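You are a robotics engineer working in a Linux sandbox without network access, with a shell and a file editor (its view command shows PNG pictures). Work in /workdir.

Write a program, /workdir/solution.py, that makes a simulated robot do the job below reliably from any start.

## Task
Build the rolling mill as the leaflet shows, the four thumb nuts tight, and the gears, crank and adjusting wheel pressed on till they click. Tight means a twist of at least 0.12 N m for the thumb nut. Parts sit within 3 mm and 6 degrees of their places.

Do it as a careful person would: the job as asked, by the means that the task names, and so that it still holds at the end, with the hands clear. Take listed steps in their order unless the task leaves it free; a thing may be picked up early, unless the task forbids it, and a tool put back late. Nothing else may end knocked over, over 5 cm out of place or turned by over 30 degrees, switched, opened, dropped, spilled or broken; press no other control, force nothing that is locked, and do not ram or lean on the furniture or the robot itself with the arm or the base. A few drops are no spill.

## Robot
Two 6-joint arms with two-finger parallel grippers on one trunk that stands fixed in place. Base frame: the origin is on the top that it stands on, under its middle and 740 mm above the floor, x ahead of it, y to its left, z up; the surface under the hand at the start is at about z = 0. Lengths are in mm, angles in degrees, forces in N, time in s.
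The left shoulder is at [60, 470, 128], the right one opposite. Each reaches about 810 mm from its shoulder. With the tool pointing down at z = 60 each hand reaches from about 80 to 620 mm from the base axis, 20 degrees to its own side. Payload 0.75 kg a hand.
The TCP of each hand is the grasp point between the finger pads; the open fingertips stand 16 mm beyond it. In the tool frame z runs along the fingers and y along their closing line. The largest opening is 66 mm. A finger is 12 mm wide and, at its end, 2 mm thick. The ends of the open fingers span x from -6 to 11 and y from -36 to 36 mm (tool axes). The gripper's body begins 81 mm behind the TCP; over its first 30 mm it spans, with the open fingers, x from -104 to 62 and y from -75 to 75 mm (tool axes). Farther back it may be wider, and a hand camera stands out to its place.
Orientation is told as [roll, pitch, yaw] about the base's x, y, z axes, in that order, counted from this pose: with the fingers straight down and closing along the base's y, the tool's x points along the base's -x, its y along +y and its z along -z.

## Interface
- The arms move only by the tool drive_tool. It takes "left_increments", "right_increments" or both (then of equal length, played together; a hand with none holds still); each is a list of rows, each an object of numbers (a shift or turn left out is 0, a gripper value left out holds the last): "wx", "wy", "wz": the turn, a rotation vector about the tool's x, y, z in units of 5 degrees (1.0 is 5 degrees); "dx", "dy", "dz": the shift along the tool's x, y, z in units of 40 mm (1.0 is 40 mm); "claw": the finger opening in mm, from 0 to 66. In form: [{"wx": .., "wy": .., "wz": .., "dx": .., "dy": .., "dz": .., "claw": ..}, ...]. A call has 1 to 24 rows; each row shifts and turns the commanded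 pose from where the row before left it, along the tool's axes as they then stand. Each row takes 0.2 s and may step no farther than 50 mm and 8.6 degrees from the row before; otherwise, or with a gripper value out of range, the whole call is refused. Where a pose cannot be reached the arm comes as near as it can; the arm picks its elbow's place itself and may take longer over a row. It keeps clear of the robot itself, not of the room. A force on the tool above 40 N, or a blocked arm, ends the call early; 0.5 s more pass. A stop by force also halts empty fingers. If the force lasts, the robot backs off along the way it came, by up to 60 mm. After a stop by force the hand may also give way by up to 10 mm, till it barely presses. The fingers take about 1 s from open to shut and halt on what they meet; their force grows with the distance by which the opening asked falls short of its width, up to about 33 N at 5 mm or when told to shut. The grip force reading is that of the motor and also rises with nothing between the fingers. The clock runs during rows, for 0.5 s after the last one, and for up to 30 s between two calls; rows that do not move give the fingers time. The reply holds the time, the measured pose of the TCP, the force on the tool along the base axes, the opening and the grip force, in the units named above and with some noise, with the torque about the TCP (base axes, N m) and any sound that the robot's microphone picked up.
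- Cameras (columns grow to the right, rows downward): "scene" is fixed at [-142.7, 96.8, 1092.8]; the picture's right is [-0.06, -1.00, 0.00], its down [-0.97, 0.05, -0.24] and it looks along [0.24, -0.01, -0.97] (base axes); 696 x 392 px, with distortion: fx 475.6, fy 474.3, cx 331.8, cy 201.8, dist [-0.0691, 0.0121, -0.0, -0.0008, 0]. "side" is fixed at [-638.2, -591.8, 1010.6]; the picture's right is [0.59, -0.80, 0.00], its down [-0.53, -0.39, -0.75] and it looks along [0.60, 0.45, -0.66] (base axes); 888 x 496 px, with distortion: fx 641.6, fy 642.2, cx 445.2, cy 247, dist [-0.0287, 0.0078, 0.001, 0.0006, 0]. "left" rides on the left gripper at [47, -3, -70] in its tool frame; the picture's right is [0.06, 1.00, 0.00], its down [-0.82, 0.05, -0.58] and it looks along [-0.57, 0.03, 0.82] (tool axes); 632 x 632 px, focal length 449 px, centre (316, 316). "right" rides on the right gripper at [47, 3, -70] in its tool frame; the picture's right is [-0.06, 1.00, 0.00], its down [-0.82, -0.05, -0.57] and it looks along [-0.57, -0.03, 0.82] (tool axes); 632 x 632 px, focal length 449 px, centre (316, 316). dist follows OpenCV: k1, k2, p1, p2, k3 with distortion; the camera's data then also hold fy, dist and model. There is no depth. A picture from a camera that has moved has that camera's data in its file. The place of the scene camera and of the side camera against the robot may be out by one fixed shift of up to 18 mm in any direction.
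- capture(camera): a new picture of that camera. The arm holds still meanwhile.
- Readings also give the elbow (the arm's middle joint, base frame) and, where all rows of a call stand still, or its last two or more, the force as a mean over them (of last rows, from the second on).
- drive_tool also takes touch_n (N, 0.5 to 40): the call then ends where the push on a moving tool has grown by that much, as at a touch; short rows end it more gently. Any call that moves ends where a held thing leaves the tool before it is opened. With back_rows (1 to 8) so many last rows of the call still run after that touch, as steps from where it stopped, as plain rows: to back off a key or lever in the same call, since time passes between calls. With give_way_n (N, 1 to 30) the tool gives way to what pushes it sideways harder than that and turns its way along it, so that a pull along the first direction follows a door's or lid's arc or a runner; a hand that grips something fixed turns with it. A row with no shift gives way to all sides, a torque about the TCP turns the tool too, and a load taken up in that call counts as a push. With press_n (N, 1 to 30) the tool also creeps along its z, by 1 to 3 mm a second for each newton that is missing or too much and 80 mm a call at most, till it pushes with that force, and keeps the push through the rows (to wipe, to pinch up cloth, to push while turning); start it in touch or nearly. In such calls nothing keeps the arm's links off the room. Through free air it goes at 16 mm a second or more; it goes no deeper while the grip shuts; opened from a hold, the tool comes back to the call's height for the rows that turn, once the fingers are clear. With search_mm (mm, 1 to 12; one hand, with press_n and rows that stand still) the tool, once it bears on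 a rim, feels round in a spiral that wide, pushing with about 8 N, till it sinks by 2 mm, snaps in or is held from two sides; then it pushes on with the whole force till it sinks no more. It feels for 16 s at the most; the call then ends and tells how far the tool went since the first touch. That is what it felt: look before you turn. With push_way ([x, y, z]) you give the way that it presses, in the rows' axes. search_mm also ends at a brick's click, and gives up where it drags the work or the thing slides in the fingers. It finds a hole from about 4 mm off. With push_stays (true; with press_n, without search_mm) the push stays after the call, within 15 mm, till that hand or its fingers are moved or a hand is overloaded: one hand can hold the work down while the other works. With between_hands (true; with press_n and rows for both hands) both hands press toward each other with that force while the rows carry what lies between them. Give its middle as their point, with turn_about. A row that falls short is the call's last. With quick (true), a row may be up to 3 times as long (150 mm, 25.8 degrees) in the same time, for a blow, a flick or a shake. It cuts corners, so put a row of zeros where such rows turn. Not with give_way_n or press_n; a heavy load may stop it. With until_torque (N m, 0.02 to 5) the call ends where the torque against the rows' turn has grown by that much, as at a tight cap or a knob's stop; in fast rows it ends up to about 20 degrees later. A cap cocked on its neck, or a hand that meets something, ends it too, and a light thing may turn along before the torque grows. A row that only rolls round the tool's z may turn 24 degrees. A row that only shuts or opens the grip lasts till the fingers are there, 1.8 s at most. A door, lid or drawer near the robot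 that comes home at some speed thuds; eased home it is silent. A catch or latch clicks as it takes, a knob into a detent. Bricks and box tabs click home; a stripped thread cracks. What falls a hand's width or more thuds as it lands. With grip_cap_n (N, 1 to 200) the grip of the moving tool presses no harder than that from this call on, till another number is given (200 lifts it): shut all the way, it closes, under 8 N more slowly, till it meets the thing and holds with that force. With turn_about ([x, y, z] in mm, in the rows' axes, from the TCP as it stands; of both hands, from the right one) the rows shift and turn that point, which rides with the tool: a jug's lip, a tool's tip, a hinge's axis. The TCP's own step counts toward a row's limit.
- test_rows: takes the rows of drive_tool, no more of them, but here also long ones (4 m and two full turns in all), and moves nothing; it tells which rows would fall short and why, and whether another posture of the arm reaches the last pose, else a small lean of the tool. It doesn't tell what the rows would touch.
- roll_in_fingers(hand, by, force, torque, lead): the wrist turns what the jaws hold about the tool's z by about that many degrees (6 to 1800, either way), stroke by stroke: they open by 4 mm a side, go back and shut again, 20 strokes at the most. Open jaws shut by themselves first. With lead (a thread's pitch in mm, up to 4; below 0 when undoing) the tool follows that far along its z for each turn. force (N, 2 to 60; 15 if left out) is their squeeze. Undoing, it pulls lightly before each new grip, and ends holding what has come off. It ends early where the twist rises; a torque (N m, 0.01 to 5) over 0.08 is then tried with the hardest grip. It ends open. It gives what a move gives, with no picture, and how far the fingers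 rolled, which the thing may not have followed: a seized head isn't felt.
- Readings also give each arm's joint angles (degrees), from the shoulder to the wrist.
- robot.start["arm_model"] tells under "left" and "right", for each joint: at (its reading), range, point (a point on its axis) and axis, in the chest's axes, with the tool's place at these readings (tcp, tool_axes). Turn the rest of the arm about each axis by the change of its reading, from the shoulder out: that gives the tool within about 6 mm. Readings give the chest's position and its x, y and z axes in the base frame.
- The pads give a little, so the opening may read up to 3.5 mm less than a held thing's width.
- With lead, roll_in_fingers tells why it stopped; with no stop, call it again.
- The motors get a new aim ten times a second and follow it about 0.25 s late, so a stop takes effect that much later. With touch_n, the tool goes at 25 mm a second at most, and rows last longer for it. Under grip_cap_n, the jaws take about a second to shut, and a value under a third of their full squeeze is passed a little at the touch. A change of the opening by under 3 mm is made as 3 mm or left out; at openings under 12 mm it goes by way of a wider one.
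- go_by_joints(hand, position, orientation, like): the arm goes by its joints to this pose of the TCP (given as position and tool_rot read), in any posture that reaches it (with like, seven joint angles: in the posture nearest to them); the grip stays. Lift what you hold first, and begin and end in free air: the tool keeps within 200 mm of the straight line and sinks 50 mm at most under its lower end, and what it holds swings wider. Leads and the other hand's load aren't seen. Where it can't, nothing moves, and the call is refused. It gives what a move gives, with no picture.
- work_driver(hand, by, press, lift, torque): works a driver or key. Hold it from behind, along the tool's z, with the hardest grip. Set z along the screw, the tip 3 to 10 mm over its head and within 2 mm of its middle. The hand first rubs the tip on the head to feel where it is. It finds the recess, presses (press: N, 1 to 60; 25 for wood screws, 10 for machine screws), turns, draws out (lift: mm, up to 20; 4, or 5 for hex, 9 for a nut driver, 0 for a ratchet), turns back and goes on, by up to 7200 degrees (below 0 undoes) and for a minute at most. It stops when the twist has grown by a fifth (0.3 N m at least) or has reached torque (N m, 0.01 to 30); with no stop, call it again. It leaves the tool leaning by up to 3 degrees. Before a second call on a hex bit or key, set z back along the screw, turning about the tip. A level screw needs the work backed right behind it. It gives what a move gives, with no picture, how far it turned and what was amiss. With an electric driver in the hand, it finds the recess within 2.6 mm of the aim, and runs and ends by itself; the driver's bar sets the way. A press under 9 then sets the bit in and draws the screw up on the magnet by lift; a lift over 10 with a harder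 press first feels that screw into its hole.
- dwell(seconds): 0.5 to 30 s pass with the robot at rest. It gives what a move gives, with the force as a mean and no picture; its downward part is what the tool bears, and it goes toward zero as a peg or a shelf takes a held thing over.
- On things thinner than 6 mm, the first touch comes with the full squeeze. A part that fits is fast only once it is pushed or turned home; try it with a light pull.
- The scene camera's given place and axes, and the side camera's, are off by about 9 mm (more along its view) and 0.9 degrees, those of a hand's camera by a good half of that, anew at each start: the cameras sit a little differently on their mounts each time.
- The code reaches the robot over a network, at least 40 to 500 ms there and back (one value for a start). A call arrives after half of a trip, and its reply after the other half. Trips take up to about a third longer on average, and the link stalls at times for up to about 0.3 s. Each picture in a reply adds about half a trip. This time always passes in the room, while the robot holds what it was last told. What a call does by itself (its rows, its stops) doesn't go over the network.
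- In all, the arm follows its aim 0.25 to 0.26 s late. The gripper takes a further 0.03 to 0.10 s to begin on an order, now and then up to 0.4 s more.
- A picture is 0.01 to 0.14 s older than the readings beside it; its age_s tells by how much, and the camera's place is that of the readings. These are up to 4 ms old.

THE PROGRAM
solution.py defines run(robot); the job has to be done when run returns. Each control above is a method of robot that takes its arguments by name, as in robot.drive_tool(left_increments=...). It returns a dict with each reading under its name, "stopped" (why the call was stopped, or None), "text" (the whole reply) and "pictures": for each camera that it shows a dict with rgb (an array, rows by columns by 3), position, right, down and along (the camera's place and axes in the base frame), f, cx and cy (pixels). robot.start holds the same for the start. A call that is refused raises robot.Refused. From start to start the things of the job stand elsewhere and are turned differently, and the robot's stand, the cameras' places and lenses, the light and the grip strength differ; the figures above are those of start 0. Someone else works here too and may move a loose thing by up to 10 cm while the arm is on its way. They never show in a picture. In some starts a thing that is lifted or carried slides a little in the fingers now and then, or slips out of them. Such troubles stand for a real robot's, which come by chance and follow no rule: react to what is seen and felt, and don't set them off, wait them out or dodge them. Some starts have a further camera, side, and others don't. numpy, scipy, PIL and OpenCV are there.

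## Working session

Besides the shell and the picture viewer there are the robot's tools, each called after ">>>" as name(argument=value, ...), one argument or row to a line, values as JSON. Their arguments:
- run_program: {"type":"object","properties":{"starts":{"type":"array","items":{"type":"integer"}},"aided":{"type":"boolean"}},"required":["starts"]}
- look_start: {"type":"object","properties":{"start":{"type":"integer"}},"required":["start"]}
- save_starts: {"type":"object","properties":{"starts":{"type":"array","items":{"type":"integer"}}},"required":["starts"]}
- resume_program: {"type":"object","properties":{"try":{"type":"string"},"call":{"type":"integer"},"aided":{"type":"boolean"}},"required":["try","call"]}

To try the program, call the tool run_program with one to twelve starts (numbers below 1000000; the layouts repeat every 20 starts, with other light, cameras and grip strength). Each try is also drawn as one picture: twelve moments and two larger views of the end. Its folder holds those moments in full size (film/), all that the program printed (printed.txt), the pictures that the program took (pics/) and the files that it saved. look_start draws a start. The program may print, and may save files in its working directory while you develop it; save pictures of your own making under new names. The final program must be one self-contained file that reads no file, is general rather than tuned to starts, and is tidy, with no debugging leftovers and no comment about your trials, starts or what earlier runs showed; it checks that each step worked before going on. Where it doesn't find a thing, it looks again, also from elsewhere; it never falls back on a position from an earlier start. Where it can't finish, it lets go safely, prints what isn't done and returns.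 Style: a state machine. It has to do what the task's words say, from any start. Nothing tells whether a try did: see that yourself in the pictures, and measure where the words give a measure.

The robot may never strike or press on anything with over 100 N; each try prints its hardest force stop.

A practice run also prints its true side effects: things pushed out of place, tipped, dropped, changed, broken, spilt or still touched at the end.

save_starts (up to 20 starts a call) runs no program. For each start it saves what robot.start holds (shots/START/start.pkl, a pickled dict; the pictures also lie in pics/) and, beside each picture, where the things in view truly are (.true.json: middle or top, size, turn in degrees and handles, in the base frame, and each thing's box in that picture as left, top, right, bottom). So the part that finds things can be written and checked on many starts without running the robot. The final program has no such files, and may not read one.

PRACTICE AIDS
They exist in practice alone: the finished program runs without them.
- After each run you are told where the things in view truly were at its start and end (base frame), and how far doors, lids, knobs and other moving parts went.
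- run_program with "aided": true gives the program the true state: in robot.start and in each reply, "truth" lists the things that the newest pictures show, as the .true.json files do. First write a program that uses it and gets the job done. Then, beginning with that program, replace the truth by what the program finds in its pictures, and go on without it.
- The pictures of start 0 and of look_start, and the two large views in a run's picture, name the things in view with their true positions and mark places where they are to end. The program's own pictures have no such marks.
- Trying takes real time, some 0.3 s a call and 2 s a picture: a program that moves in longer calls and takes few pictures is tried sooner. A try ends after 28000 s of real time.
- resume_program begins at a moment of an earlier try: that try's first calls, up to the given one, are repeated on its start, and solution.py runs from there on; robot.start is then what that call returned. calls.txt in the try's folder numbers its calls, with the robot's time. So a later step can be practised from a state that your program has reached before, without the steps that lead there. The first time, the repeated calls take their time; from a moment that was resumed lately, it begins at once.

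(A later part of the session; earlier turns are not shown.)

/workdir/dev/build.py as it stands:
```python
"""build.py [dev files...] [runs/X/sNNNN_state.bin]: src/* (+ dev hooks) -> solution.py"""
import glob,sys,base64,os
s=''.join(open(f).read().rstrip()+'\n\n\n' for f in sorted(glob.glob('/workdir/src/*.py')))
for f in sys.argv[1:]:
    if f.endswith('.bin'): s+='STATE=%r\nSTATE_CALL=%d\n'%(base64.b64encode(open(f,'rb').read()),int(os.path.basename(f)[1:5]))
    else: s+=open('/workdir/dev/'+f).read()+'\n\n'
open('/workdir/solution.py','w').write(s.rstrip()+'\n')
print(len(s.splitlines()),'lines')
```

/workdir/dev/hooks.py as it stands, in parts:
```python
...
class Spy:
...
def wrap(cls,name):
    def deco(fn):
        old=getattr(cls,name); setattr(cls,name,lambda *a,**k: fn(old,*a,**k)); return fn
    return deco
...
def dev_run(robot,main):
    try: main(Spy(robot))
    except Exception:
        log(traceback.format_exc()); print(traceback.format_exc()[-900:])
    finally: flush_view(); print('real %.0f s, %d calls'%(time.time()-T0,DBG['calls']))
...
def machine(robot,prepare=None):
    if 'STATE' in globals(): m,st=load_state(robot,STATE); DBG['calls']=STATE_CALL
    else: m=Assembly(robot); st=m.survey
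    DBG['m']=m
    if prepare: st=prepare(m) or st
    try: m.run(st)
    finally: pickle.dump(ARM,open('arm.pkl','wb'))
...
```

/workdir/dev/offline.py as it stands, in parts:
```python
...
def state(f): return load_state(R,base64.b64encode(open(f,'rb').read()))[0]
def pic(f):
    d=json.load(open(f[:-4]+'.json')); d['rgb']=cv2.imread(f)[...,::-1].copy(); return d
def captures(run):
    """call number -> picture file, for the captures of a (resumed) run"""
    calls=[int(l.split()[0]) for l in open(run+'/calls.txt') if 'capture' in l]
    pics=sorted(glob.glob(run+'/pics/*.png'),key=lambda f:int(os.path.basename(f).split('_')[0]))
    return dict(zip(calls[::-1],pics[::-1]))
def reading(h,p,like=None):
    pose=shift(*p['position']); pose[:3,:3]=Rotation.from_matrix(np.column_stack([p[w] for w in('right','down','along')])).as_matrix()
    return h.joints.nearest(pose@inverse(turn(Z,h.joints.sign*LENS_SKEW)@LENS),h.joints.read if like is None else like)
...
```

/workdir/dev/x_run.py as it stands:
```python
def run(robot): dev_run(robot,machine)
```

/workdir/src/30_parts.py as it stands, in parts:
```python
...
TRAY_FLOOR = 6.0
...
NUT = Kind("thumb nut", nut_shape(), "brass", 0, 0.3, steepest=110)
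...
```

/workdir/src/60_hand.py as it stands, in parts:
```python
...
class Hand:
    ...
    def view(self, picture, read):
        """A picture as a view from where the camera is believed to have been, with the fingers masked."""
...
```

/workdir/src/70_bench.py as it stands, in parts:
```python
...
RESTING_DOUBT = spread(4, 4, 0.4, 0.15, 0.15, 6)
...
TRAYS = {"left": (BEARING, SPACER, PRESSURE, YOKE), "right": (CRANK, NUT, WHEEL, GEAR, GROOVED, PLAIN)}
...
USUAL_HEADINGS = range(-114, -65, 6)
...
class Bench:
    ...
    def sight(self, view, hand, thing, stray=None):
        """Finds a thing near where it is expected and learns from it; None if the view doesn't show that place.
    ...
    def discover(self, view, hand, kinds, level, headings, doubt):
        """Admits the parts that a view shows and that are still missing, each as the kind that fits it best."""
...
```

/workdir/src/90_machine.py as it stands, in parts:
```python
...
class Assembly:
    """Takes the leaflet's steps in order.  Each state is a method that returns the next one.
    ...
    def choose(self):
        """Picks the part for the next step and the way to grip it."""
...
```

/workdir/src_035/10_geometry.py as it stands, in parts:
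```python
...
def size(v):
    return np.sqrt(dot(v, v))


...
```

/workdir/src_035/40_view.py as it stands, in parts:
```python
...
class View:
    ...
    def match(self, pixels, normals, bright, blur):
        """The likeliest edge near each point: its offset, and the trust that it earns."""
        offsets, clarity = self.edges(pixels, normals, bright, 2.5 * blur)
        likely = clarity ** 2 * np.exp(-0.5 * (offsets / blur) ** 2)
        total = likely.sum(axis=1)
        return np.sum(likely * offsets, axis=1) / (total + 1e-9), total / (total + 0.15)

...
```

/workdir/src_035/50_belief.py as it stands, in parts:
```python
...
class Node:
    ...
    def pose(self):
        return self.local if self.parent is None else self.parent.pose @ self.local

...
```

```bash
cd /workdir && cat > dev/x_lim.py <<'E'
class Enough(BaseException): pass
@wrap(Assembly,'choose')
def _(old,m):
    if len(m.steps)<=DBG['steps0']-DBG.get('nsteps',1): return None
    return old(m)
Assembly.choose.__name__='choose'
_ga=Spy.__getattr__
def _lim(s,n):
    if DBG['calls']>STATE_CALL+220: raise RuntimeError('limit')
    return _ga(s,n)
Spy.__getattr__=_lim
def prep(m): DBG['steps0']=len(m.steps)
def run(robot): dev_run(robot,lambda r:machine(r,prep))
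E
python3 dev/build.py runs/035_start86/s1187_insert.bin hooks.py x_lim.py
```

```text
2464 lines
```

>>> resume_program(
  try="035_start86",
  call=1187,
)

```text
start 86: the program ran to its end; ended at 1888 s after 22 calls; force stops 0; side effects: none; picture: runs/036_start86/film.png
truly, at the start (base frame, mm): mill frame middle [169.0, -1.0, 73.0], turned -61.0 degrees; bottom bearing middle [69.0, 294.0, 16.0], turned -103.0 degrees; bottom bearing middle [152.0, 275.0, 16.0], turned -103.0 degrees; spacer bearing middle [58.0, 243.0, 23.0], turned -103.0 degrees; spacer bearing middle [141.0, 225.0, 23.0], turned -103.0 degrees; pressure block middle [47.0, 192.0, 17.0], turned -103.0 degrees; pressure block middle [130.0, 174.0, 17.0], turned -103.0 degrees; plain roller middle [216.0, -251.0, 22.0], turned -3.0 degrees; grooved roller middle [282.0, -246.0, 22.0], turned -3.0 degrees; yoke middle [220.0, 207.0, 22.0], turned -103.0 degrees; thumb nut middle [38.0, -158.0, 13.0], turned -93.0 degrees; thumb nut middle [36.0, -210.0, 13.0], turned -93.0 degrees; thumb nut middle [33.0, -262.0, 13.0], turned -93.0 degrees; thumb nut middle [30.0, -314.0, 13.0], turned -93.0 degrees; gear middle [154.0, -169.0, 13.0], turned -93.0 degrees; gear middle [150.0, -234.0, 13.0], turned -93.0 degrees
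truly, at the end (base frame, mm): mill frame middle [169.0, 0.0, 73.0], turned -61.0 degrees; bottom bearing middle [150.0, 35.0, 60.0], turned -61.0 degrees; bottom bearing middle [189.0, -36.0, 60.0], turned -61.0 degrees; spacer bearing middle [188.0, -35.0, 87.0], turned -61.0 degrees; spacer bearing middle [150.0, 35.0, 87.0], turned -61.0 degrees; pressure block middle [150.0, 35.0, 114.0], turned -61.0 degrees; pressure block middle [188.0, -35.0, 114.0], turned -61.0 degrees; plain roller middle [176.0, -12.0, 70.0], turned 29.0 degrees; grooved roller middle [172.0, -5.0, 103.0], turned 29.0 degrees; yoke middle [169.0, -1.0, 140.0], turned -61.0 degrees; thumb nut middle [169.0, -46.0, 144.0], turned -24.0 degrees; thumb nut middle [131.0, 24.0, 144.0], turned -98.0 degrees; thumb nut middle [169.0, 45.0, 144.0], turned -98.0 degrees; thumb nut middle [208.0, -25.0, 144.0], turned 22.0 degrees; gear middle [197.0, -50.0, 103.0], turned 29.0 degrees; gear middle [197.0, -50.0, 70.0], turned 29.0 degrees
real 3722 s, 1209 calls
```

```bash
cd /workdir; cat runs/036_start86/log.txt | cut -c1-200; cat runs/036_start86/printed.txt
```

```text
[1187 3491] == insert crank inhand [-0.23 -0.26  0.56 -0.52 -0.98  1.99] off seat [ 0.07  0.98 18.12  0.2   0.03 -0.16]
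[1188 3494]      feed lag [ 0.7  0.7  0.3  0.2 -0.1 -0.1] dq [ 0.  -0.1 -0.  -0.1 -0.2 -0.1] F [0.0, -3.2, 1.2]
[1189 3502]      feed lag [ 0.7  0.8  2.8  0.2 -0.1 -0.1] dq [ 0.5 -0.  -0.1  0.3  0.1  0. ] F [0.2, -7.2, 2.7]
[1190 3510]      feed lag [ 1.1  1.1  5.2  0.4 -0.2 -0. ] dq [ 0.9  0.  -0.3  0.4  0.1  0.2] F [-2.5, -10.0, 3.9]
[1190 3510] == gauge crank inhand [-0.23 -0.26  0.56 -0.52 -0.98  1.99] off seat [ 1.12  1.1  15.16  0.42 -0.16 -0.04]
[1191 3512]    sight r crank True 0.68 1116 [-0.16 -0.2   0.33 -1.21  1.46  0.85] alt 0.68
[1191 3513]    sight r frame True 0.54  615 [-0.86 -0.29  0.75  0.17  0.28  0.07] alt 0.55
[1191 3513]    sight r thumb nut True 0.74  253 [-0.13  0.26 -0.26 -0.01  0.01 -0.01] 
[1191 3513]    sight r grooved roller True 0.85  137 [ 0.39 -0.55  0.59  0.01 -0.01 -0.03] 
[1191 3513]    sight r gear False 0.26  106 [ 0.37  1.01  0.17  0.07 -0.03 -0.01] 
[1191 3513]    sight r gear True 0.60  719 [-0.39 -0.23 -0.29 -0.04  0.08  0.  ] 
[1191 3513]    sight r yoke True 0.76  173 [-0.27  0.4  -0.12 -0.02 -0.02 -0.  ] 
[1191 3513]    sight r pressure block True 0.76  151 [-0.02  0.12  0.27 -0.03 -0.01  0.01] 
[1191 3513]    sight r bottom bearing True 0.69  544 [-0.15  0.05  0.12 -0.31 -0.08  0.03] 
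[1191 3513] == wriggle crank inhand [ 0.16 -0.26  0.29 -0.94 -2.76  1.01] off seat [ 1.33  2.03 15.16 -0.73  1.25  0.8 ]
[1192 3538]    bear 2 F [ 3.2 -6.2 -1.4] [ 1.67  1.23 15.28 -0.14 -0.01  0.04]
[1193 3551]    bear 4 F [ 2.7 -8.7  0.5] [ 1.56  1.04 15.18 -0.13  0.02 -0.06]
[1194 3563]    bear 4 F [ 1.4 -1.9 -4.8] [-1.1  -1.5   8.31 -0.51  0.6  -0.2 ]
[1195 3577]    bear 4 F [ 2.7 -5.6 -3.4] [-1.04 -1.34  4.02 -0.29  0.47 -0.16]
[1196 3590]    bear 4 F [  1.6 -10.8  -2.2] [-0.73 -0.65  3.31 -0.08  0.44 -0.18]
[1197 3601]    bear 4 F [  1.3 -10.7   2.1] [-0.59 -0.83  2.93 -0.29  0.34 -0.  ]
[1198 3625] == gauge crank inhand [ 0.16 -0.26  0.29 -0.94 -2.76  1.01] off seat [-1.04 -1.22  2.71 -0.57  0.03  0.13]
[1199 3628]    sight r crank True 0.65 1044 [-0.05 -0.09  0.36 -0.43  0.4   0.2 ] alt 0.66
[1199 3628]    sight r frame True 0.59  628 [-0.54 -0.33  0.41  0.14  0.18 -0.01] alt 0.59
[1199 3628]    sight r thumb nut True 0.74  277 [-0.06  0.31 -0.31 -0.03  0.02 -0.02] 
[1199 3628]    sight r plain roller True 0.73  143 [ 0.25 -0.5   0.69  0.01 -0.07 -0.05] 
[1199 3628]    sight r grooved roller True 0.85  122 [ 0.22 -0.56  0.31  0.01 -0.01 -0.03] 
[1199 3628]    sight r gear True 0.47  156 [-0.75 -0.05 -0.11 -0.03  0.06  0.  ] 
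[1199 3628]    sight r gear True 0.57  710 [-0.11 -0.09 -0.37 -0.02  0.06  0.  ] 
[1199 3628]    sight r yoke True 0.79  171 [-0.39  0.31 -0.28 -0.   -0.02 -0.01] 
[1199 3628]    sight r pressure block True 0.80  147 [-0.13  0.08  0.12 -0.02 -0.02 -0.  ] 
[1199 3628]    sight r bottom bearing True 0.61  580 [ 0.13  0.1  -0.39 -0.13 -0.16 -0.01] 
[1199 3628] == press crank inhand [ 0.32 -0.27  0.01 -1.15 -3.28  0.75] off seat [-0.5  -0.08  2.58 -1.03  0.49  0.3 ]
[1200 3648]    bear 2 F [ 3.  -3.9 -0.8] [-0.24 -0.31  3.14 -0.47  0.64  0.05]
[1201 3661]    bear 4 F [ 5.3 -5.1 -1.7] [-0.18 -0.3   3.15 -0.45  0.51  0.07]
[1202 3675]    bear 6 F [ 7.8 -8.1 -1.5] [-0.31 -0.48  3.05 -0.45  0.58 -0.01]
[1203 3689]    bear 8 F [  9.4 -10.8  -1.4] [-0.31 -0.48  2.91 -0.35  0.58 -0.  ]
[1204 3702]   <drive_tool> heard: snap
[1204 3702]    bear 10 F [ 10.  -12.9  -1.7] [-0.65 -0.9   1.77 -0.36  0.68 -0.05]
[1205 3714]    bear 0 F [ 0.4  0.4 -0.8] [-0.72 -0.72  1.55 -0.5   0.88 -0.01]
[1205 3714] == release crank inhand [ 0.32 -0.27  0.01 -1.15 -3.28  0.75] off seat [-0.72 -0.72  1.55 -0.5   0.88 -0.01]
[1206 3718]    grip 31.1 -> 31.4 0.0 
[1207 3719] == check crank 
[1208 3720]    grip 66 -> 65.9 0.1 
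[1209 3722]    sight r frame True 0.61  728 [-0.84  0.48 -0.18  0.15  0.26 -0.04] alt 0.62
[1209 3722]    sight r thumb nut True 0.74  266 [ 0.37  0.28 -0.6  -0.01  0.04 -0.02] 
[1209 3722]    sight r thumb nut True 0.73  262 [ 0.05  0.3  -0.26 -0.02  0.04 -0.02] 
[1209 3722]    sight r plain roller True 0.60  145 [ 0.16 -0.6  -0.41  0.    0.05 -0.06] 
[1209 3722]    sight r grooved roller True 0.81  132 [ 0.28 -0.51  0.54  0.01 -0.02 -0.02] 
[1209 3722]    sight r gear False 0.32  225 [-0.84  0.11 -0.12  0.02  0.08  0.  ] 
[1209 3722]    sight r gear True 0.61  924 [-0.4  -0.24 -0.24 -0.05 -0.14 -0.  ] 
[1209 3722]    sight r yoke True 0.77  313 [-0.46  0.24  0.05 -0.02 -0.03  0.01] 
[1209 3722]    sight r pressure block True 0.76  317 [-0.46 -0.15  0.45 -0.1   0.    0.06] 
[1209 3722]    sight r spacer bearing True 0.76  307 [-0.68 -0.07  0.38  0.07  0.   -0.03] 
[1209 3722]    sight r bottom bearing True 0.67  586 [ 0.18  0.1  -0.21 -0.3  -0.15  0.01] 
[1209 3722]    sight r crank True 0.67 1229 [-0.61  0.14  1.04 -0.53  0.24 -0.24] alt 0.67
real 3722 s, 1209 calls
```

```bash
cd /workdir; cat src/30_parts.py; cat dev/t_nut.py; grep -h "admit thumb" runs/035_start*/log.txt | head -50
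```

```text
# ---------------------------------------------------------------- the mill's parts
# Upright parts have their origin under their middle, rollers in the middle of the barrel.
# The frame's x runs along the rollers to the drive side; its nameplate faces -y.

POSTS = list(itertools.product((-40, 40), (-22, 22)))
POST_TOP = 145.2
LOWER_AXIS, UPPER_AXIS = 69.5, 102.55
YOKE_TOP = 136.0
NUT_SEAT = 137.0
TRAY_FLOOR = 6.0
HUB_WIDTH, GEAR_FACE = 21.1, 8.0
NUT_OVER = shift(z=14) @ turn(Y, 180)


def frame_shape(posts):
    shape = Shape(2.0)
    shape.box((-61.8, -54.8, 0), (61.8, 54.8, 10), rounding=1.3)
    shape.box((-51.3, -33.1, 6), (51.3, 33.1, 50), rounding=3.4, foot=0)
    shape.loop([(x, -33.2, z) for x, z in ((-35.2, 17.8), (35.2, 17.8), (35.2, 43.3), (-35.2, 43.3))])
    for x, y in itertools.product((-48, 48), (-44, 44)):
        shape.loop([(x + 6.26 * np.sin(a), y + 6.26 * np.cos(a), 17) for a in np.arange(6) * np.pi / 3])
        shape.rod(2, (x, y, 10), 7, 5.6, rims=(0, 0), weight=0)
    for x, y in posts:
        shape.rod(2, (x, y, 50), 82, 4, rims=(0, 0))
        shape.rod(2, (x, y, 132), POST_TOP - 132.7, 4, rims=(0, 0), weight=0.5)
        shape.ring(2, (x, y, POST_TOP), 3, weight=1.5)
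    return shape


def block_shape(height, notch_below, notch_above):
    shape = Shape()
    half, end, notch = 8.9, 29.85, 7.4
    shape.solid((-9, -notch - 1, notch * notch_below), (9, notch + 1, height - notch * notch_above))
    for side in (-1, 1):
        shape.solid((-9, min(side * notch, side * 30), 0), (9, max(side * notch, side * 30), height))
        shape.bore((0, side * 22, height - 1), 4.4, 1, 1.5)
        shape.bore((0, side * 22, 1), 4.4, -1, 1.5)
        for y in (-end, end):
            shape.line((side * half, y, 0), (side * half, y, height))
    for z, notched, arc, weight in ((0, notch_below, (0, 180), 0.6), (height, notch_above, (180, 360), 1.0)):
        for first, last in ((-end, -notch), (notch, end)) if notched else ((-end, end),):
            shape.loop([(-half, first, z), (half, first, z), (half, last, z), (-half, last, z)], weight=weight)
        for x in (-half, half) if notched else ():
            shape.ring(0, (x, 0, z), notch, arc)
    return shape


def roller_shape(tip):
    shape = Shape()
    shape.rod(0, (-29.5, 0, 0), 59, 15.9)
    shape.rod(0, (-52, 0, 0), 22.5, 7, rims=(1, 0))
    shape.rod(0, (29.5, 0, 0), 21.5, 7, rims=(0, 1))
    shape.rod(0, (51, 0, 0), tip - 51, 5, rims=(0, 1))
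    return shape


def groove_shape():
    shape = Shape()
    for x in (1.1, 7.1, 13.5, 16, 21.2, 24.5):
        shape.ring(0, (x, 0, 0), 15.9, (15, 165))
    return shape


def stub_shape():
    shape = Shape()
    shape.rod(0, (67, 0, 0), 14.5, 5, rims=(0, 1))
    return shape


def yoke_shape():
    shape = Shape()
    quarter = [(48.9, 29.9), (31.1, 29.9), (31.1, 14.9)]
    half = quarter + [(-x, y) for x, y in reversed(quarter)]
    corners = half + [(-x, -y) for x, y in half]
    shape.loop([(x, y, 0) for x, y in corners], weight=0.6)
    shape.loop([(x, y, 11.7) for x, y in corners])
    for x, y in corners:
        shape.line((x, y, 0), (x, y, 11.7))
    for x, y in POSTS:
        shape.bore((x, y, 10.8), 4.4, 1, 1.5)
        shape.bore((x, y, 1), 4.4, -1, 1.5)
    shape.solid((-32, -15, 0), (32, 15, 11.7))
    shape.solid((-49, -30, 0), (-31, 30, 11.7))
    shape.solid((31, -30, 0), (49, 30, 11.7))
    shape.rod(2, (0, 0, 11.7), 8.3, 10.3, rims=(0.5, 1))
    shape.rod(2, (0, 0, 20), 11.3, 4, rims=(0, 0))
    shape.ring(2, (0, 0, 32), 3.3)
    return shape


def nut_shape():
    shape = Shape(1.0)
    shape.rod(2, (0, 0, 0), 12.8, 10.45, rims=(0.5, 0.7))
    shape.ring(2, (0, 0, 14), 9.45)
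    shape.bore((0, 0, 12.7), 4.3, 1, 2)
    shape.ring(2, (0, 0, 0), 9.45, outward=-Z)
    shape.bore((0, 0, 1.3), 4.3, -1, 2)
    return shape


def add_hub(shape, foot, chamfer, bright):
    shape.rod(2, (0, 0, foot), 13.5 - foot, HUB_WIDTH / 2, rims=(0.5, 0.7))
    shape.ring(2, (0, 0, 14), 10, weight=0.7)
    shape.ring(2, (0, 0, 14), 5.2 + chamfer, weight=0.7)
    shape.ring(2, (0, 0, 14 - chamfer), 5.2, outward=Z, bright=bright, weight=1.2)
    shape.ring(2, (0, 0, 0.2), 5.5, outward=-Z, bright=-bright, weight=1.2)


def gear_shape():
    shape = Shape(1.0)
    shape.rod(2, (0, 0, 0), GEAR_FACE, 16.6, rims=(0, 0), weight=0)
    shape.ring(2, (0, 0, GEAR_FACE), 15.6, weight=0.6)
    shape.ring(2, (0, 0, 0), 15.6, outward=-Z, weight=0.8)
    add_hub(shape, GEAR_FACE, 0.5, -1)
    return shape


def crank_shape():
    shape = Shape(1.2)
    add_hub(shape, 0, 1.2, 0)
    shape.box((7, -6.9, 0), (54.7, 6.9, 6.6), rounding=1.0)
    shape.rod(2, (46.8, 0, 9), 40, 7.8, rims=(0, 0))
    shape.ring(2, (46.8, 0, 53.7), 5.5, weight=0.5)
    return shape


def wheel_shape():
    shape = Shape(1.2)
    shape.rod(2, (0, 0, 0), 13, 10, rims=(0, 0), weight=0)
    shape.rod(2, (0, 0, 13), 10, 21.85, rims=(0.7, 1))
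    shape.ring(2, (0, 0, 25.3), 20, weight=0.4)
    shape.ring(2, (0, 0, 0), 10, outward=-Z)
    shape.bore((0, 0, 0.3), 4.7, -1, 1.2)
    for angle in range(0, 360, 18):
        tick = apply(turn(Z, angle), np.array([(14, -0.45, 25.5), (18.3, -0.45, 25.5), (18.3, 0.45, 25.5), (14, 0.45, 25.5)]))
        shape.line(*tick[:2], outward=Z, bright=1)
        shape.line(*tick[2:], outward=Z, bright=1)
    return shape


def tray_shape(left, right, near, far):
    shape, rim = Shape(3.0), 6
    for x in (left, right - rim):
        shape.box((x, near, 0), (x + rim, far, 13), foot=0.3)
    for y in (near, far - rim):
        shape.box((left, y, 0), (right, y + rim, 13), foot=0.3)
    return shape


@dataclasses.dataclass(eq=False)
class Kind:
    """A sort of part: its looks, the turn after which they repeat, its weight, how high its origin rests, the
    score that a fit of it needs, and the tilt beyond which it is the same as at a smaller one."""
    name: str
    shape: Shape
    colour: str
    period: float
    weight: float = 0.0
    rest: float = 0.0
    least: float = 0.55
    steepest: float = 181


PLINTH = Kind("frame", frame_shape([]), "green", 360)
FRAME = Kind("frame", frame_shape(POSTS), "green", 360)
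BEARING = Kind("bottom bearing", block_shape(20, False, True), "copper", 180, 1.4)
SPACER = Kind("spacer bearing", block_shape(33, True, True), "brass", 180, 2.2, steepest=110)
PRESSURE = Kind("pressure block", block_shape(21, True, False), "grey", 180, 1.4)
PLAIN = Kind("plain roller", roller_shape(81.5), "grey", 360, 4.2, rest=16, least=0.45, steepest=35)
GROOVED = Kind("grooved roller", roller_shape(64.7), "grey", 360, 4.0, rest=16, least=0.45, steepest=35)
YOKE = Kind("yoke", yoke_shape(), "green", 180, 3.0)
NUT = Kind("thumb nut", nut_shape(), "brass", 0, 0.3, steepest=110)
GEAR = Kind("gear", gear_shape(), "grey", 0, 0.5, least=0.5)
CRANK = Kind("crank", crank_shape(), "red", 360, 0.6)
WHEEL = Kind("adjusting wheel", wheel_shape(), "black", 18, 0.4, least=0.47)
TOKENS = {GROOVED: (groove_shape(), 0.07), PLAIN: (stub_shape(), 0.3)}  # what tells the rollers apart, and the score it needs

COLOURS = {
    # bounds on the hue, the saturation, and the brightness against the picture's median
    "green": ((95, 180), (0.09, 9), (0, 9)),
    "red": ((-35, 35), (0.12, 9), (0, 9)),
    "copper": ((20, 62), (0.12, 9), (0, 9)),
    "brass": ((54, 100), (0.15, 9), (0, 9)),
    "grey": ((-181, 181), (0, 0.2), (0.3, 9)),
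    "black": ((-181, 181), (0, 0.3), (0, 1.2)),
}
exec(open('/workdir/dev/offline.py').read())
import sys,re
log=lambda *a:None
flush_view=lambda:None
def shape(top,low):
    s=Shape(1.0)
    s.rod(2,(0,0,0),12.8,10.45,rims=(0.5,top))
    s.ring(2,(0,0,14),9.45); s.bore((0,0,12.7),4.3,1,2); s.ring(2,(0,0,0),9.45,outward=-Z); s.bore((0,0,1.3),4.3,-1,2)
    return s
VAR=[(shape(0,0),3.0,1.5),(shape(0.7,0),3.0,1.5),(shape(0,0),1.2,1.5),(shape(0.7,0),1.2,1.5)]
for run in sys.argv[1:]:
    run='/workdir/runs/'+run; L=open(run+'/log.txt').read().splitlines(); caps=captures(run)
    for i,l in enumerate(L):
        m_=re.match(r'\[ *(\d+).*== carry thumb nut',l)
        if not m_ or 'recover' in L[i-1]: continue
        n=int(m_[1])
        if n not in caps: continue
        out=[]
        for sh,sp,sz in VAR:
            m=state(run+'/s%04d_carry.bin'%n); DBG['m']=m; NUT.shape=sh; HELD_DOUBT=spread(1.5,.4,sz,min(1.5,sp),sp,1.5)
            if m.part.fallen: break
            m.part.attach(m.hand.tool,inverse(m.grip.pose),m.held_doubt)
            v=m.hand.view(pic(caps[n]),m.hand.joints.read)
            try: m.feel(v); ok=''
            except Setback: ok='!'
            t=to_twist(m.part.local@m.grip.pose); out.append('x%4.1f z%4.1f p%4.1f s%.2f/%.2f%s'%(t[0],t[2],t[4],DBG['fits'][0][0].score,DBG['fits'][-1][0].score,ok))
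        print(run[-2:],n,m.hand.side[0],' | '.join(out),flush=True)
[  17  131]    admit thumb nut 0.79  336 [  28.14 -321.67    6.07] -114.9
[  17  131]    admit thumb nut 0.78  336 [  23.67 -270.34    6.19] -114.1
[  17  131]    admit thumb nut 0.74  355 [  12.64 -167.43    6.15] -114.1
[  17  131]    admit thumb nut 0.73  344 [  17.88 -218.98    6.2 ] -113.8
[  17  106]    admit thumb nut 0.78  350 [  44.17 -319.7     6.17] -113.9
[  17  106]    admit thumb nut 0.78  349 [  36.83 -268.61    6.18] -114.0
[  17  106]    admit thumb nut 0.75  368 [  22.36 -166.05    6.17] -113.9
[  17  106]    admit thumb nut 0.74  355 [  29.64 -217.43    6.25] -113.8
[  19  112]    admit thumb nut 0.80  321 [  38.77 -263.38    6.14] -114.0
[  19  112]    admit thumb nut 0.80  329 [  35.63 -314.79    6.1 ] -114.4
[  19  112]    admit thumb nut 0.77  319 [  42.11 -211.89    6.17] -114.2
[  19  112]    admit thumb nut 0.75  326 [  45.35 -159.85    6.12] -114.0
[  19  134]    admit thumb nut 0.81  366 [  10.8  -318.8     6.09] -115.7
[  19  134]    admit thumb nut 0.81  364 [   8.99 -267.19    6.18] -114.2
[  19  134]    admit thumb nut 0.75  377 [   4.07 -163.68    6.14] -113.9
[  19  134]    admit thumb nut 0.72  369 [   6.24 -215.52    6.26] -114.1
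[1042 3101]    admit thumb nut 0.72  309 [  80.05 -265.95    7.3 ] -180.0
[  13  131]    admit thumb nut 0.79  349 [   6.87 -300.29    6.14] -114.1
[  13  131]    admit thumb nut 0.79  340 [  14.79 -249.61    6.17] -114.1
[  13  131]    admit thumb nut 0.74  343 [  30.23 -147.29    6.12] -114.5
[  13  131]    admit thumb nut 0.72  339 [  22.45 -198.53    6.19] -114.1
[  19  127]    admit thumb nut 0.81  348 [  13.8  -271.46    6.17] -114.2
[  19  127]    admit thumb nut 0.79  347 [  17.23 -220.05    6.22] -113.9
[  19  127]    admit thumb nut 0.77  353 [  20.73 -168.46    6.23] -113.9
[  19  127]    admit thumb nut 0.77  352 [  10.03 -323.09    6.04] -115.6
[  19  124]    admit thumb nut 0.81  359 [   8.85 -330.52    6.07] -114.0
[  19  124]    admit thumb nut 0.79  358 [   5.68 -279.16    6.15] -114.1
[  19  124]    admit thumb nut 0.77  360 [   2.38 -227.85    6.19] -114.1
[  19  124]    admit thumb nut 0.73  370 [  -1.26 -176.36    6.12] -113.9
[  19  114]    admit thumb nut 0.81  328 [  16.53 -312.04    6.1 ] -114.0
[  19  114]    admit thumb nut 0.78  337 [  16.21 -156.66    6.12] -114.1
[  19  114]    admit thumb nut 0.78  326 [  16.27 -260.2     6.17] -114.2
[  19  114]    admit thumb nut 0.76  328 [  16.13 -208.46    6.15] -114.2
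[  19  128]    admit thumb nut 0.81  342 [  26.99 -300.92    6.09] -114.2
[  19  128]    admit thumb nut 0.79  339 [  31.64 -197.67    6.23] -114.1
[  19  129]    admit thumb nut 0.79  338 [  29.22 -249.28    6.19] -114.3
[  19  129]    admit thumb nut 0.76  348 [  34.17 -145.9     6.17] -114.1
[ 919 2801]    admit thumb nut 0.76  299 [  81.49 -289.21   10.28] -179.7
[  19  137]    admit thumb nut 0.81  334 [  31.9  -311.03    6.14] -114.1
[  19  137]    admit thumb nut 0.80  332 [  29.93 -259.72    6.21] -114.1
[  19  137]    admit thumb nut 0.75  337 [  27.89 -208.17    6.21] -114.0
[  19  137]    admit thumb nut 0.72  348 [  25.71 -156.34    6.14] -114.2
[ 623 1927]    admit thumb nut 0.77  329 [  76.32 -299.21    8.82] -179.9
[  17  106]    admit thumb nut 0.81  338 [  26.46 -305.67    6.1 ] -114.0
[  17  106]    admit thumb nut 0.78  355 [  14.79 -150.62    6.1 ] -114.0
[  17  106]    admit thumb nut 0.76  337 [  22.4  -254.18    6.23] -114.1
[  17  106]    admit thumb nut 0.74  343 [  18.56 -202.37    6.19] -114.0
[  19  134]    admit thumb nut 0.80  364 [  21.13 -167.6     6.08] -113.9
[  19  134]    admit thumb nut 0.79  358 [  25.64 -323.03    6.12] -114.2
[  19  134]    admit thumb nut 0.75  353 [  24.19 -271.3     6.16] -114.3
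```

```bash
cd /workdir && cat src/40_view.py src/45_fallen.py
```

```text
# ---------------------------------------------------------------- fitting shapes to pictures

DRAWS = 1.3 * np.random.default_rng(0).standard_normal((1500, 6))
CHANCE = 0.42


@dataclasses.dataclass
class Fit:
    """A shape's pose in one picture, and what its edges tell about it.

    `score` is the share of the length `seen` that was met, `merit` the length met beyond chance.
    """
    pose: np.ndarray
    score: float = 0.0
    seen: float = 0.0
    merit: float = 0.0
    information: np.ndarray = None
    pull: np.ndarray = None


class View:
    """One picture, the camera's pose, and the things known to stand in it."""

    def __init__(self, picture, pose):
        self.rgb = picture["rgb"]
        self.pose = pose
        self.focal = picture["f"]
        self.centre = np.array([picture["cx"], picture["cy"]]) - 0.5
        self.blind = np.zeros(self.rgb.shape[:2], np.uint8)
        self.standing = []
        image = cv2.GaussianBlur(np.sqrt(self.rgb.astype(np.float32) + 10), (0, 0), 0.7)
        self.slope = [cv2.Scharr(image, cv2.CV_32F, *way) for way in ((1, 0), (0, 1))]
        grain = np.percentile(np.sum(self.slope[0][::3, ::3] ** 2 + self.slope[1][::3, ::3] ** 2, axis=2), 40)
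        self.slope = [s / (np.sqrt(grain) + 0.7) for s in self.slope]

    def pixels(self, points):
        """Pixels of points given in the camera's axes."""
        return points[..., :2] / np.maximum(points[..., 2:], 5.0) * self.focal + self.centre

    def project(self, points):
        return self.pixels(apply(inverse(self.pose), points))

    def shows(self, pixels, border=3):
        (height, width), x, y = self.blind.shape, pixels[..., 0], pixels[..., 1]
        inside = (x > border) & (x < width - 1 - border) & (y > border) & (y < height - 1 - border)
        return inside & (self.blind[(inside * (y + 0.5)).astype(int), (inside * (x + 0.5)).astype(int)] == 0)

    def eye(self, pose):
        return apply(inverse(pose), self.pose[:3, 3])

    def hidden(self, points):
        """Which of the points lie in or behind the things that stand in the view."""
        hidden = np.zeros(len(points), bool)
        rays = unit(points - self.pose[:3, 3])
        for shape, pose in self.standing:
            middle = apply(pose, shape.middle) - self.pose[:3, 3]
            near = (rays @ middle) ** 2 > middle @ middle - shape.radius ** 2
            if near.any():
                hidden[near] |= shape.hides(apply(inverse(pose), points[near]), self.eye(pose))
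        return hidden

    def visible(self, shape, pose):
        """The edge points of a shape that this picture shows: points, directions, rows of its table."""
        points, along, rows = shape.outline(self.eye(pose))
        free = self.shows(self.project(apply(pose, points))) & ~self.hidden(apply(pose, points + shape.mouths[rows]))
        return points[free], along[free], rows[free]

    def linearise(self, pose, points, along):
        """Pixels of edge points, the edges' normals there, and how a twist of the pose moves them."""
        local = inverse(self.pose) @ pose
        placed = apply(local, points)
        pixels = self.pixels(placed)
        run = self.pixels(placed + 0.1 * along @ local[:3, :3].T) - pixels
        normals = unit(run[:, ::-1] * [1, -1])
        depth = np.maximum(placed[:, 2:], 5.0)
        outward = -dot(normals, pixels - self.centre)[:, None]
        rate = np.hstack([normals * self.focal, outward]) / depth @ local[:3, :3]
        return pixels, normals, np.hstack([rate, np.radians(cross(points, rate))]), size(run) * 10

    def edges(self, pixels, normals, bright, reach):
        """Along each normal: the offsets at which the picture has an edge of that direction, and its clarity."""
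        offsets = np.arange(-np.ceil(reach) - 1, np.ceil(reach) + 1.5, 0.5, dtype=np.float32)
        px, py, nx, ny = np.hstack([pixels, normals]).T.astype(np.float32)[..., None]
        x, y = px + offsets * nx, py + offsets * ny
        gx, gy = (sum(cv2.remap(s, x + k * ny, y - k * nx, cv2.INTER_LINEAR, borderMode=cv2.BORDER_REPLICATE)
                      for k in (-1.2, 0, 1.2)).transpose(2, 0, 1).copy() / 3 for s in self.slope)
        rise = gx * nx + gy * ny
        height = np.sqrt(np.sum(rise ** 2, axis=0)) * (rise.sum(axis=0) * bright[:, None] >= 0)
        skew = np.sqrt(np.sum((gx * ny - gy * nx) ** 2, axis=0))[:, 1:-1]
        before, here, after = height[:, :-2], height[:, 1:-1], height[:, 2:]
        peak = (here >= before) & (here > after) & self.shows(np.dstack([x, y])[:, 1:-1], 1)
        fine = 0.25 * (before - after) / np.minimum(before - 2 * here + after, -1e-6)
        clarity = np.maximum(here - 1.5 * skew, 0) ** 2
        return offsets[1:-1] + np.clip(fine, -0.5, 0.5), np.where(peak, clarity / (clarity + 4.0), 0)

    def match(self, pixels, normals, bright, blur):
        """The likeliest edge near each point: its offset, and the trust that it earns."""
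        offsets, clarity = self.edges(pixels, normals, bright, 2.5 * blur)
        likely = clarity ** 2 * np.exp(-0.5 * (offsets / blur) ** 2)
        total = likely.sum(axis=1)
        return np.sum(likely * offsets, axis=1) / (total + 1e-9), total / (total + 0.15)

    def fit(self, shape, prior, doubt, start=None, blurs=(4, 3, 2, 1.5, 1, 1, 0.8)):
        """Draws a shape onto the picture's edges, held to `prior` with the covariance `doubt`."""
        pose = prior if start is None else start
        stiffness = np.linalg.inv(doubt)
        for step, blur in enumerate(blurs):
            if step % 2 == 0:
                points, along, rows = self.visible(shape, pose)
                if len(rows) < 8:
                    return Fit(pose)
            pixels, normals, rates, stretch = self.linearise(pose, points, along)
            offsets, trust = self.match(pixels, normals, shape.table[rows, 13], blur)
            length = shape.table[rows, 11] * np.minimum(stretch * shape.spacing, 5.0)
            runs = shape.table[rows, 12].astype(int)
            weights = length * trust
            weights = weights / (15.0 + np.bincount(runs, weights)[runs]) / (0.4 * blur) ** 2
            information = rates.T @ (rates * weights[:, None])
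            pull = rates.T @ (weights * offsets)
            twist = np.linalg.solve(information + stiffness, pull - stiffness @ to_twist(inverse(prior) @ pose))
            pose = pose @ from_twist(twist)
        merit = length / np.maximum(shape.table[rows, 11], 0.6) @ (trust - CHANCE)
        return Fit(pose, length @ trust / length.sum(), length.sum(), merit, information, pull - information @ twist)

    def field(self):
        """The crisp edges' directions as doubled angles, blurred so that a rough pose already meets them."""
        gx, gy = self.slope
        xx, yy, xy = np.sum(gx * gx, axis=2), np.sum(gy * gy, axis=2), np.sum(gx * gy, axis=2)
        height = np.sqrt(xx + yy)
        crisp = np.maximum(height - 0.8 * cv2.GaussianBlur(height, (0, 0), 2.5), 0) ** 2 * (self.blind == 0)
        field = np.dstack([xx - yy, 2 * xy]) * (crisp / (crisp + 2) / (xx + yy + 1))[..., None]
        return cv2.GaussianBlur(field.astype(np.float32), (0, 0), 1.6)

    def mute(self):
        """Takes the edges of the things that are known out of the rough scores."""
        for shape, pose in self.standing:
            for pixel in self.project(apply(pose, self.visible(shape, pose)[0])):
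                cv2.circle(self.field, tuple(map(int, pixel + 0.5)), 4, (0, 0), -1)

    def scan(self, shape, pose, edges, twists, most=120):
        """Rough scores of a shape's edges at many small twists off a pose."""
        if len(edges[0]) < 20:
            return np.zeros(len(twists))
        points, along, rows = (values[::len(values) // most + 1] for values in edges)
        _, normals, _, stretch = self.linearise(pose, points, along)
        local = inverse(self.pose) @ pose
        moves = [0 * points + axis for axis in (X, Y, Z)] + [np.radians(cross(axis, points)) for axis in (X, Y, Z)]
        terms = np.array([apply(local, points)] + [move @ local[:3, :3].T for move in moves], np.float32)
        x, y, z = np.column_stack([np.ones(len(twists)), twists]).astype(np.float32) @ terms.transpose(2, 0, 1).copy()
        scale, (cx, cy) = np.float32(self.focal) / np.maximum(z, 5), self.centre.astype(np.float32)
        field = cv2.remap(self.field, x * scale + cx, y * scale + cy, cv2.INTER_LINEAR)
        nx, ny = normals.T
        weights = shape.table[rows, 11] * np.minimum(stretch * shape.spacing, 5.0)
        wanted = np.column_stack([nx * nx - ny * ny, 2 * nx * ny]) * (weights / weights.sum())[:, None]
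        return field.reshape(len(twists), -1) @ wanted.ravel().astype(np.float32)

    def locate(self, shape, prior, doubt):
        """The best fit of a shape that is expected at `prior`, begun from several likely poses."""
        points, along, rows = self.visible(shape, prior)
        if len(rows) < 20:
            return Fit(prior)
        rates = self.linearise(prior, points, along)[2]
        root = np.linalg.cholesky(doubt)
        twists, starts = DRAWS @ root.T, []
        scores = self.scan(shape, prior, (points, along, rows), twists) - 0.001 * np.sum(DRAWS ** 2, axis=1)
        for twist in twists[np.argsort(-scores)[:40]]:
            if len(starts) < 8 and all(np.std(rates @ (twist - other)) > 1.8 for other in starts):
                starts.append(twist)
        fits = [self.fit(shape, prior, doubt)]
        fits += [self.fit(shape, prior, doubt, prior @ from_twist(twist), (2.5, 2, 1.5, 1, 1, 0.8)) for twist in starts]
        strain = [np.sum(np.linalg.solve(root, to_twist(inverse(prior) @ fit.pose)) ** 2) for fit in fits]
        return fits[np.argmax([fit.score - 0.002 * cost for fit, cost in zip(fits, strain)])]

    def marked(self, shape, pose, least=0.2):
        """Whether the picture has a shape's holes and ticks, or its edges if it has none of those."""
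        points, along, rows = self.visible(shape, pose)
        bright = shape.table[rows, 13]
        telling = (bright != 0) | ~shape.table[:, 13].any()
        if telling.sum() < 10:
            return False
        pixels, normals, _, _ = self.linearise(pose, points[telling], along[telling])
        return self.match(pixels, normals, bright[telling], 1.5)[1].mean() > least

    def tells(self, kind, pose):
        """Whether a roller shows its own features and not the other one's; any other part passes."""
        return kind not in TOKENS or all(self.marked(shape, pose, least) == (other is kind)
                                         for other, (shape, least) in TOKENS.items())

    def bears_out(self, kind, fit):
        """Whether a fit is good enough, and of the right colour and markings, to be a part of this kind."""
        return (fit.score > kind.least and self.marked(kind.shape, fit.pose) and self.tells(kind, fit.pose)
                and self.coloured(kind.colour, apply(fit.pose, kind.shape.core)))

    def tones(self):
        red, green, blue = np.moveaxis(cv2.blur(self.rgb.astype(np.float32), (3, 3)) + 2, 2, 0)
        brightness = np.maximum(red, green)
        return np.dstack([np.log(red / green), np.log(green / blue), brightness / np.median(brightness[self.blind == 0])])

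    def coloured(self, colour, points):
        """Whether a set of points, or each of several sets, shows a colour on average."""
        pixels = self.project(points)
        shown = self.shows(pixels)[..., None]
        at = np.where(shown, pixels + 0.5, 0).astype(int)
        tone = np.sum(self.tones[at[..., 1], at[..., 0]] * shown, axis=-2) / (shown.sum(axis=-2) + 1e-9)
        red, yellow, brightness = np.moveaxis(tone, -1, 0)
        values = np.stack([np.degrees(np.arctan2(yellow, red)), np.hypot(red, yellow), brightness], axis=-1)
        low, high = np.transpose(COLOURS[colour])
        return (shown.mean(axis=(-2, -1)) > 0.6) & np.all((values >= low) & (values < high), axis=-1)

    def search(self, kind, low, high, level, headings, most):
        """The likeliest poses of a kind of part that rests at `level` between the corners `low` and `high`."""
        side = 44
        grid = np.array([(x, y, 0) for x in range(1 - side // 2, side // 2, 2) for y in range(1 - side // 2, side // 2, 2)])
        found = []
        for x, y in itertools.product(*(np.arange(a + side / 2, b + side / 2, side) for a, b in zip(low, high))):
            if not self.shows(self.project(grid + [x, y, level])).any():
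                continue
            for angle in headings:
                pose = shift(x, y, level + kind.rest) @ turn(Z, angle)
                steps = grid[self.coloured(kind.colour, grid[:, None] + apply(pose, kind.shape.core))]
                if len(steps):
                    twists = np.hstack([steps @ pose[:3, :3], 0 * steps])
                    scores = self.scan(kind.shape, pose, self.visible(kind.shape, pose), twists)
                    found.append((scores.max(), shift(*steps[scores.argmax()]) @ pose))
        poses = []
        for score, pose in sorted(found, key=lambda entry: -entry[0]):
            if score > 0.05 and all(gap > 8 or angle > 20 for gap, angle in (apart(pose, other) for other in poses)):
                poses.append(pose)
                if len(poses) == most:
                    break
        return poses


# ---------------------------------------------------------------- finding a part that lies anyhow

LEANS = [turn(Y, angle) for angle in range(0, 181, 45)] + [turn(X, 90), turn(X, -90)]
ATTITUDES = [turn(Z, angle) @ lean for lean in LEANS for angle in range(0, 360, 10)]
FLIPS = [turn(Y, 90), turn(Y, 180), turn(Y, -90), turn(Z, 180)]
PATCH = np.array([(0, 0, 10)] + [(7 * np.cos(angle), 7 * np.sin(angle), 10) for angle in range(6)])
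TUMBLED_DOUBT = spread(8, 8, 8, 15, 15, 15)
BETWEEN_VIEWS = spread(1.5, 1.5, 1.5, 1, 1, 1)


def distinct(kind, ranked, most, crowd):
    """The first few of some poses that differ from each other, and no more than `crowd` at one place."""
    poses, middles = [], np.zeros((0, 3))
    for pose in ranked:
        middle = apply(pose, kind.shape.middle)
        gaps = np.linalg.norm(middles - middle, axis=1)
        turns = (pose[:3, :3].T @ poses[index][:3, :3] for index in np.flatnonzero(gaps < 6))
        if np.sum(gaps < 15) < crowd and all(t[2, 2] < 0.94 or (kind.period >= 180 and abs(t[0, 0]) < 0.94) for t in turns):
            poses, middles = poses + [pose], np.vstack([middles, middle])
            if len(poses) == most:
                break
    return poses


def ledges(view, spot, reach):
    """Points round a spot, on the bench and on top of things, where a part could have come to rest."""
    def grid(low, high, level):
        return np.array([(x, y, level) for x in np.arange(low[0], high[0], 3) for y in np.arange(low[1], high[1], 3)])

    points = [grid(spot - reach, spot + reach, TRAY_FLOOR)]
    for shape, pose in view.standing:
        points += [apply(pose, grid(low - 9, high + 9, high[2])) for low, high in shape.boxes]
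    points = np.vstack(points)
    return points[np.linalg.norm((points - spot)[:, :2], axis=1) < reach]


def rummage(view, kind, spot, reach, most):
    """Rough poses of a part that may lie in any attitude near a spot."""
    shape, points = kind.shape, ledges(view, spot, reach)
    points = points[view.coloured(kind.colour, points[:, None] + PATCH)]
    points = points[~view.hidden(points + 10 * Z)]
    rests = [shape.grounded(attitude) for attitude in ATTITUDES if tilt_of(attitude) < kind.steepest]
    tiles, scores = np.round((points - spot)[:, :2] / 100), np.zeros((len(rests), len(points)))
    for tile in np.unique(tiles, axis=0):
        here = np.all(tiles == tile, axis=1)
        middle = points[here].mean(axis=0)
        steps = points[here] - middle
        for row, rest in zip(scores, rests):
            pose = shift(*middle) @ rest
            edges = shape.outline(view.eye(pose))
            row[here] = view.scan(shape, pose, edges, np.hstack([steps @ pose[:3, :3], 0 * steps]), 70) * len(edges[2]) ** 0.3
    order = np.unravel_index(np.argsort(-scores, axis=None)[:6000], scores.shape)
    return distinct(kind, (shift(*points[column]) @ rests[row] for row, column in zip(*order)), most, 5)


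def possible(view, kind, pose):
    """Whether a part could lie so: of its colour, not sunk into anything, and on the bench or on another thing."""
    def gap(points):
        return min(shape.distance(apply(inverse(other) @ pose, points)).min() for shape, other in view.standing)

    core, height = kind.shape.core, kind.shape.lowest(pose)
    return (tilt_of(pose) < kind.steepest and height > -7 and view.coloured(kind.colour, apply(pose, core))
            and gap(core) > -2 and (height < TRAY_FLOOR + 10 or gap(kind.shape.table[::4, :3]) < 6))


def flipped(kind, pose, twists=()):
    """A pose's quarter and half turns about the part's middle, and small twists of it."""
    middle = shift(*kind.shape.middle)
    return [pose @ middle @ change @ inverse(middle) for change in FLIPS + [from_twist(twist) for twist in twists]]


def refine(view, kind, poses):
    """Fits begun from rough poses, and then again and again from turns of the best ones; the best first."""
    fits = []
    for twists in np.split(DRAWS[:32] * [1.5, 1.5, 1.5, 14, 14, 14], 4):
        tried = (view.fit(kind.shape, pose, TUMBLED_DOUBT, blurs=(4, 3, 2.5, 2, 1.5, 1, 1, 0.8)) for pose in poses)
        fits += [fit for fit in tried if fit.seen > 60 and possible(view, kind, fit.pose)]
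        fits.sort(key=lambda fit: -fit.merit)
        poses = [other for pose in distinct(kind, [fit.pose for fit in fits], 5, 2) for other in flipped(kind, pose, twists)]
    return fits


def agree(views, kind, pose):
    """The fits that several views make of one pose, each held to what the others have told."""
    doubt, fits = 0.4 * TUMBLED_DOUBT, {}
    for view in views * 2:
        fit = view.locate(kind.shape, pose, doubt)
        if fit.seen > 60:
            fits[view], pose = fit, fit.pose
            doubt = np.linalg.inv(np.linalg.inv(doubt) + fit.information) + BETWEEN_VIEWS
    sound = sum(possible(view, kind, fit.pose) for view, fit in fits.items()) > max(len(fits) / 2, 1)
    return list(fits.values()) if sound and any(view.tells(kind, fit.pose) for view, fit in fits.items()) else []


def tidied(kind, pose):
    """A fitted pose without a roller's meaningless roll, and without a tilt that is only the fit's error."""
    level = shift(*pose[:3, 3]) @ turn(Z, heading(pose))
    if kind in (PLAIN, GROOVED):
        return level @ turn(Y, -np.degrees(np.arcsin(pose[2, 0])))
    return level if tilt_of(pose) < 5 else pose
```

```bash
cd /workdir && export OMP_NUM_THREADS=1; cat > /tmp/t3.py <<'E'
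exec(open('/workdir/dev/offline.py').read())
import sys,re
flush_view=lambda:None
for run in sys.argv[1:]:
    run='/workdir/runs/'+run; L=open(run+'/log.txt').read().splitlines(); caps=captures(run)
    n=[int(re.match(r'\[ *(\d+)',l)[1]) for l in L if 'admit thumb' in l][0]
    old=[l.split()[-7:] for l in L if 'admit thumb' in l][:4]
    m=state(sorted(glob.glob(run+'/s*_search.bin'))[0]); DBG['m']=m; b=m.bench; h=b.hands['right']
    was=[t.pose[:3,3] for t in b.things if t.kind is NUT]
    b.things=[t for t in b.things if t.kind is not NUT]
    p=pic(caps[n]); h.width=66
    out=[]
    def log(*a):
        if 'admit' in a[0]: out.append(a[2])
    v=h.view(p,reading(h,p,np.array([60,0,100,0,100,0.])))
    for t in b.things: b.sight(v,h,t)
    b.discover(v,h,TRAYS['right'],TRAY_FLOOR,USUAL_HEADINGS,RESTING_DOUBT)
    print(run[-2:],out,[round(min(size(t.pose[:3,3]-w) for w in was),1) for t in b.things if t.kind is NUT],flush=True)
E
(python3 /tmp/t3.py 035_start82 035_start85 035_start86 035_start87 035_start89 035_start90 > /tmp/a.txt 2>&1 &); python3 /tmp/t3.py 035_start91 035_start93 035_start94 035_start96 035_start97 035_start99; sleep 3; cat /tmp/a.txt
```

```text
91 ['0.79  480', '0.75  482', '0.75  479', '0.73  493'] [np.float64(0.4), np.float64(1.2), np.float64(0.5), np.float64(1.7)]
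93 ['0.78  439', '0.77  452', '0.74  437', '0.74  441'] [np.float64(0.4), np.float64(0.3), np.float64(0.5), np.float64(0.5)]
94 ['0.78  456', '0.77  455', '0.76  452', '0.75  465'] [np.float64(0.4), np.float64(0.3), np.float64(0.4), np.float64(0.4)]
96 ['0.80  449', '0.79  448', '0.74  455', '0.73  470'] [np.float64(0.6), np.float64(0.8), np.float64(1.3), np.float64(2.3)]
97 ['0.79  455', '0.77  477', '0.76  455', '0.74  462'] [np.float64(0.7), np.float64(0.1), np.float64(0.8), np.float64(0.8)]
99 ['0.77  487', '0.76  477', '0.73  474', '0.71  477'] [np.float64(0.3), np.float64(0.4), np.float64(0.6), np.float64(0.5)]
82 ['0.78  450', '0.76  454', '0.73  479', '0.73  463'] [np.float64(0.2), np.float64(0.9), np.float64(3.5), np.float64(4.3)]
85 ['0.77  470', '0.76  470', '0.74  494', '0.72  478'] [np.float64(1.7), np.float64(1.7), np.float64(1.2), np.float64(0.9)]
86 ['0.79  444', '0.78  435', '0.76  432', '0.75  440'] [np.float64(0.7), np.float64(0.5), np.float64(0.3), np.float64(1.4)]
87 ['0.79  492', '0.78  492', '0.75  508', '0.72  496'] [np.float64(0.6), np.float64(1.1), np.float64(2.1), np.float64(3.2)]
89 ['0.78  469', '0.77  460', '0.74  462', '0.72  457'] [np.float64(0.7), np.float64(1.6), np.float64(2.7), np.float64(2.8)]
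90 ['0.77  466', '0.76  465', '0.75  470', '0.74  473'] [np.float64(0.4), np.float64(0.5), np.float64(1.3), np.float64(0.7)]
```

```bash
cd /workdir && rm -rf src_037 && cp -r src src_037 && python3 dev/build.py hooks.py x_run.py
```

```text
2450 lines
```

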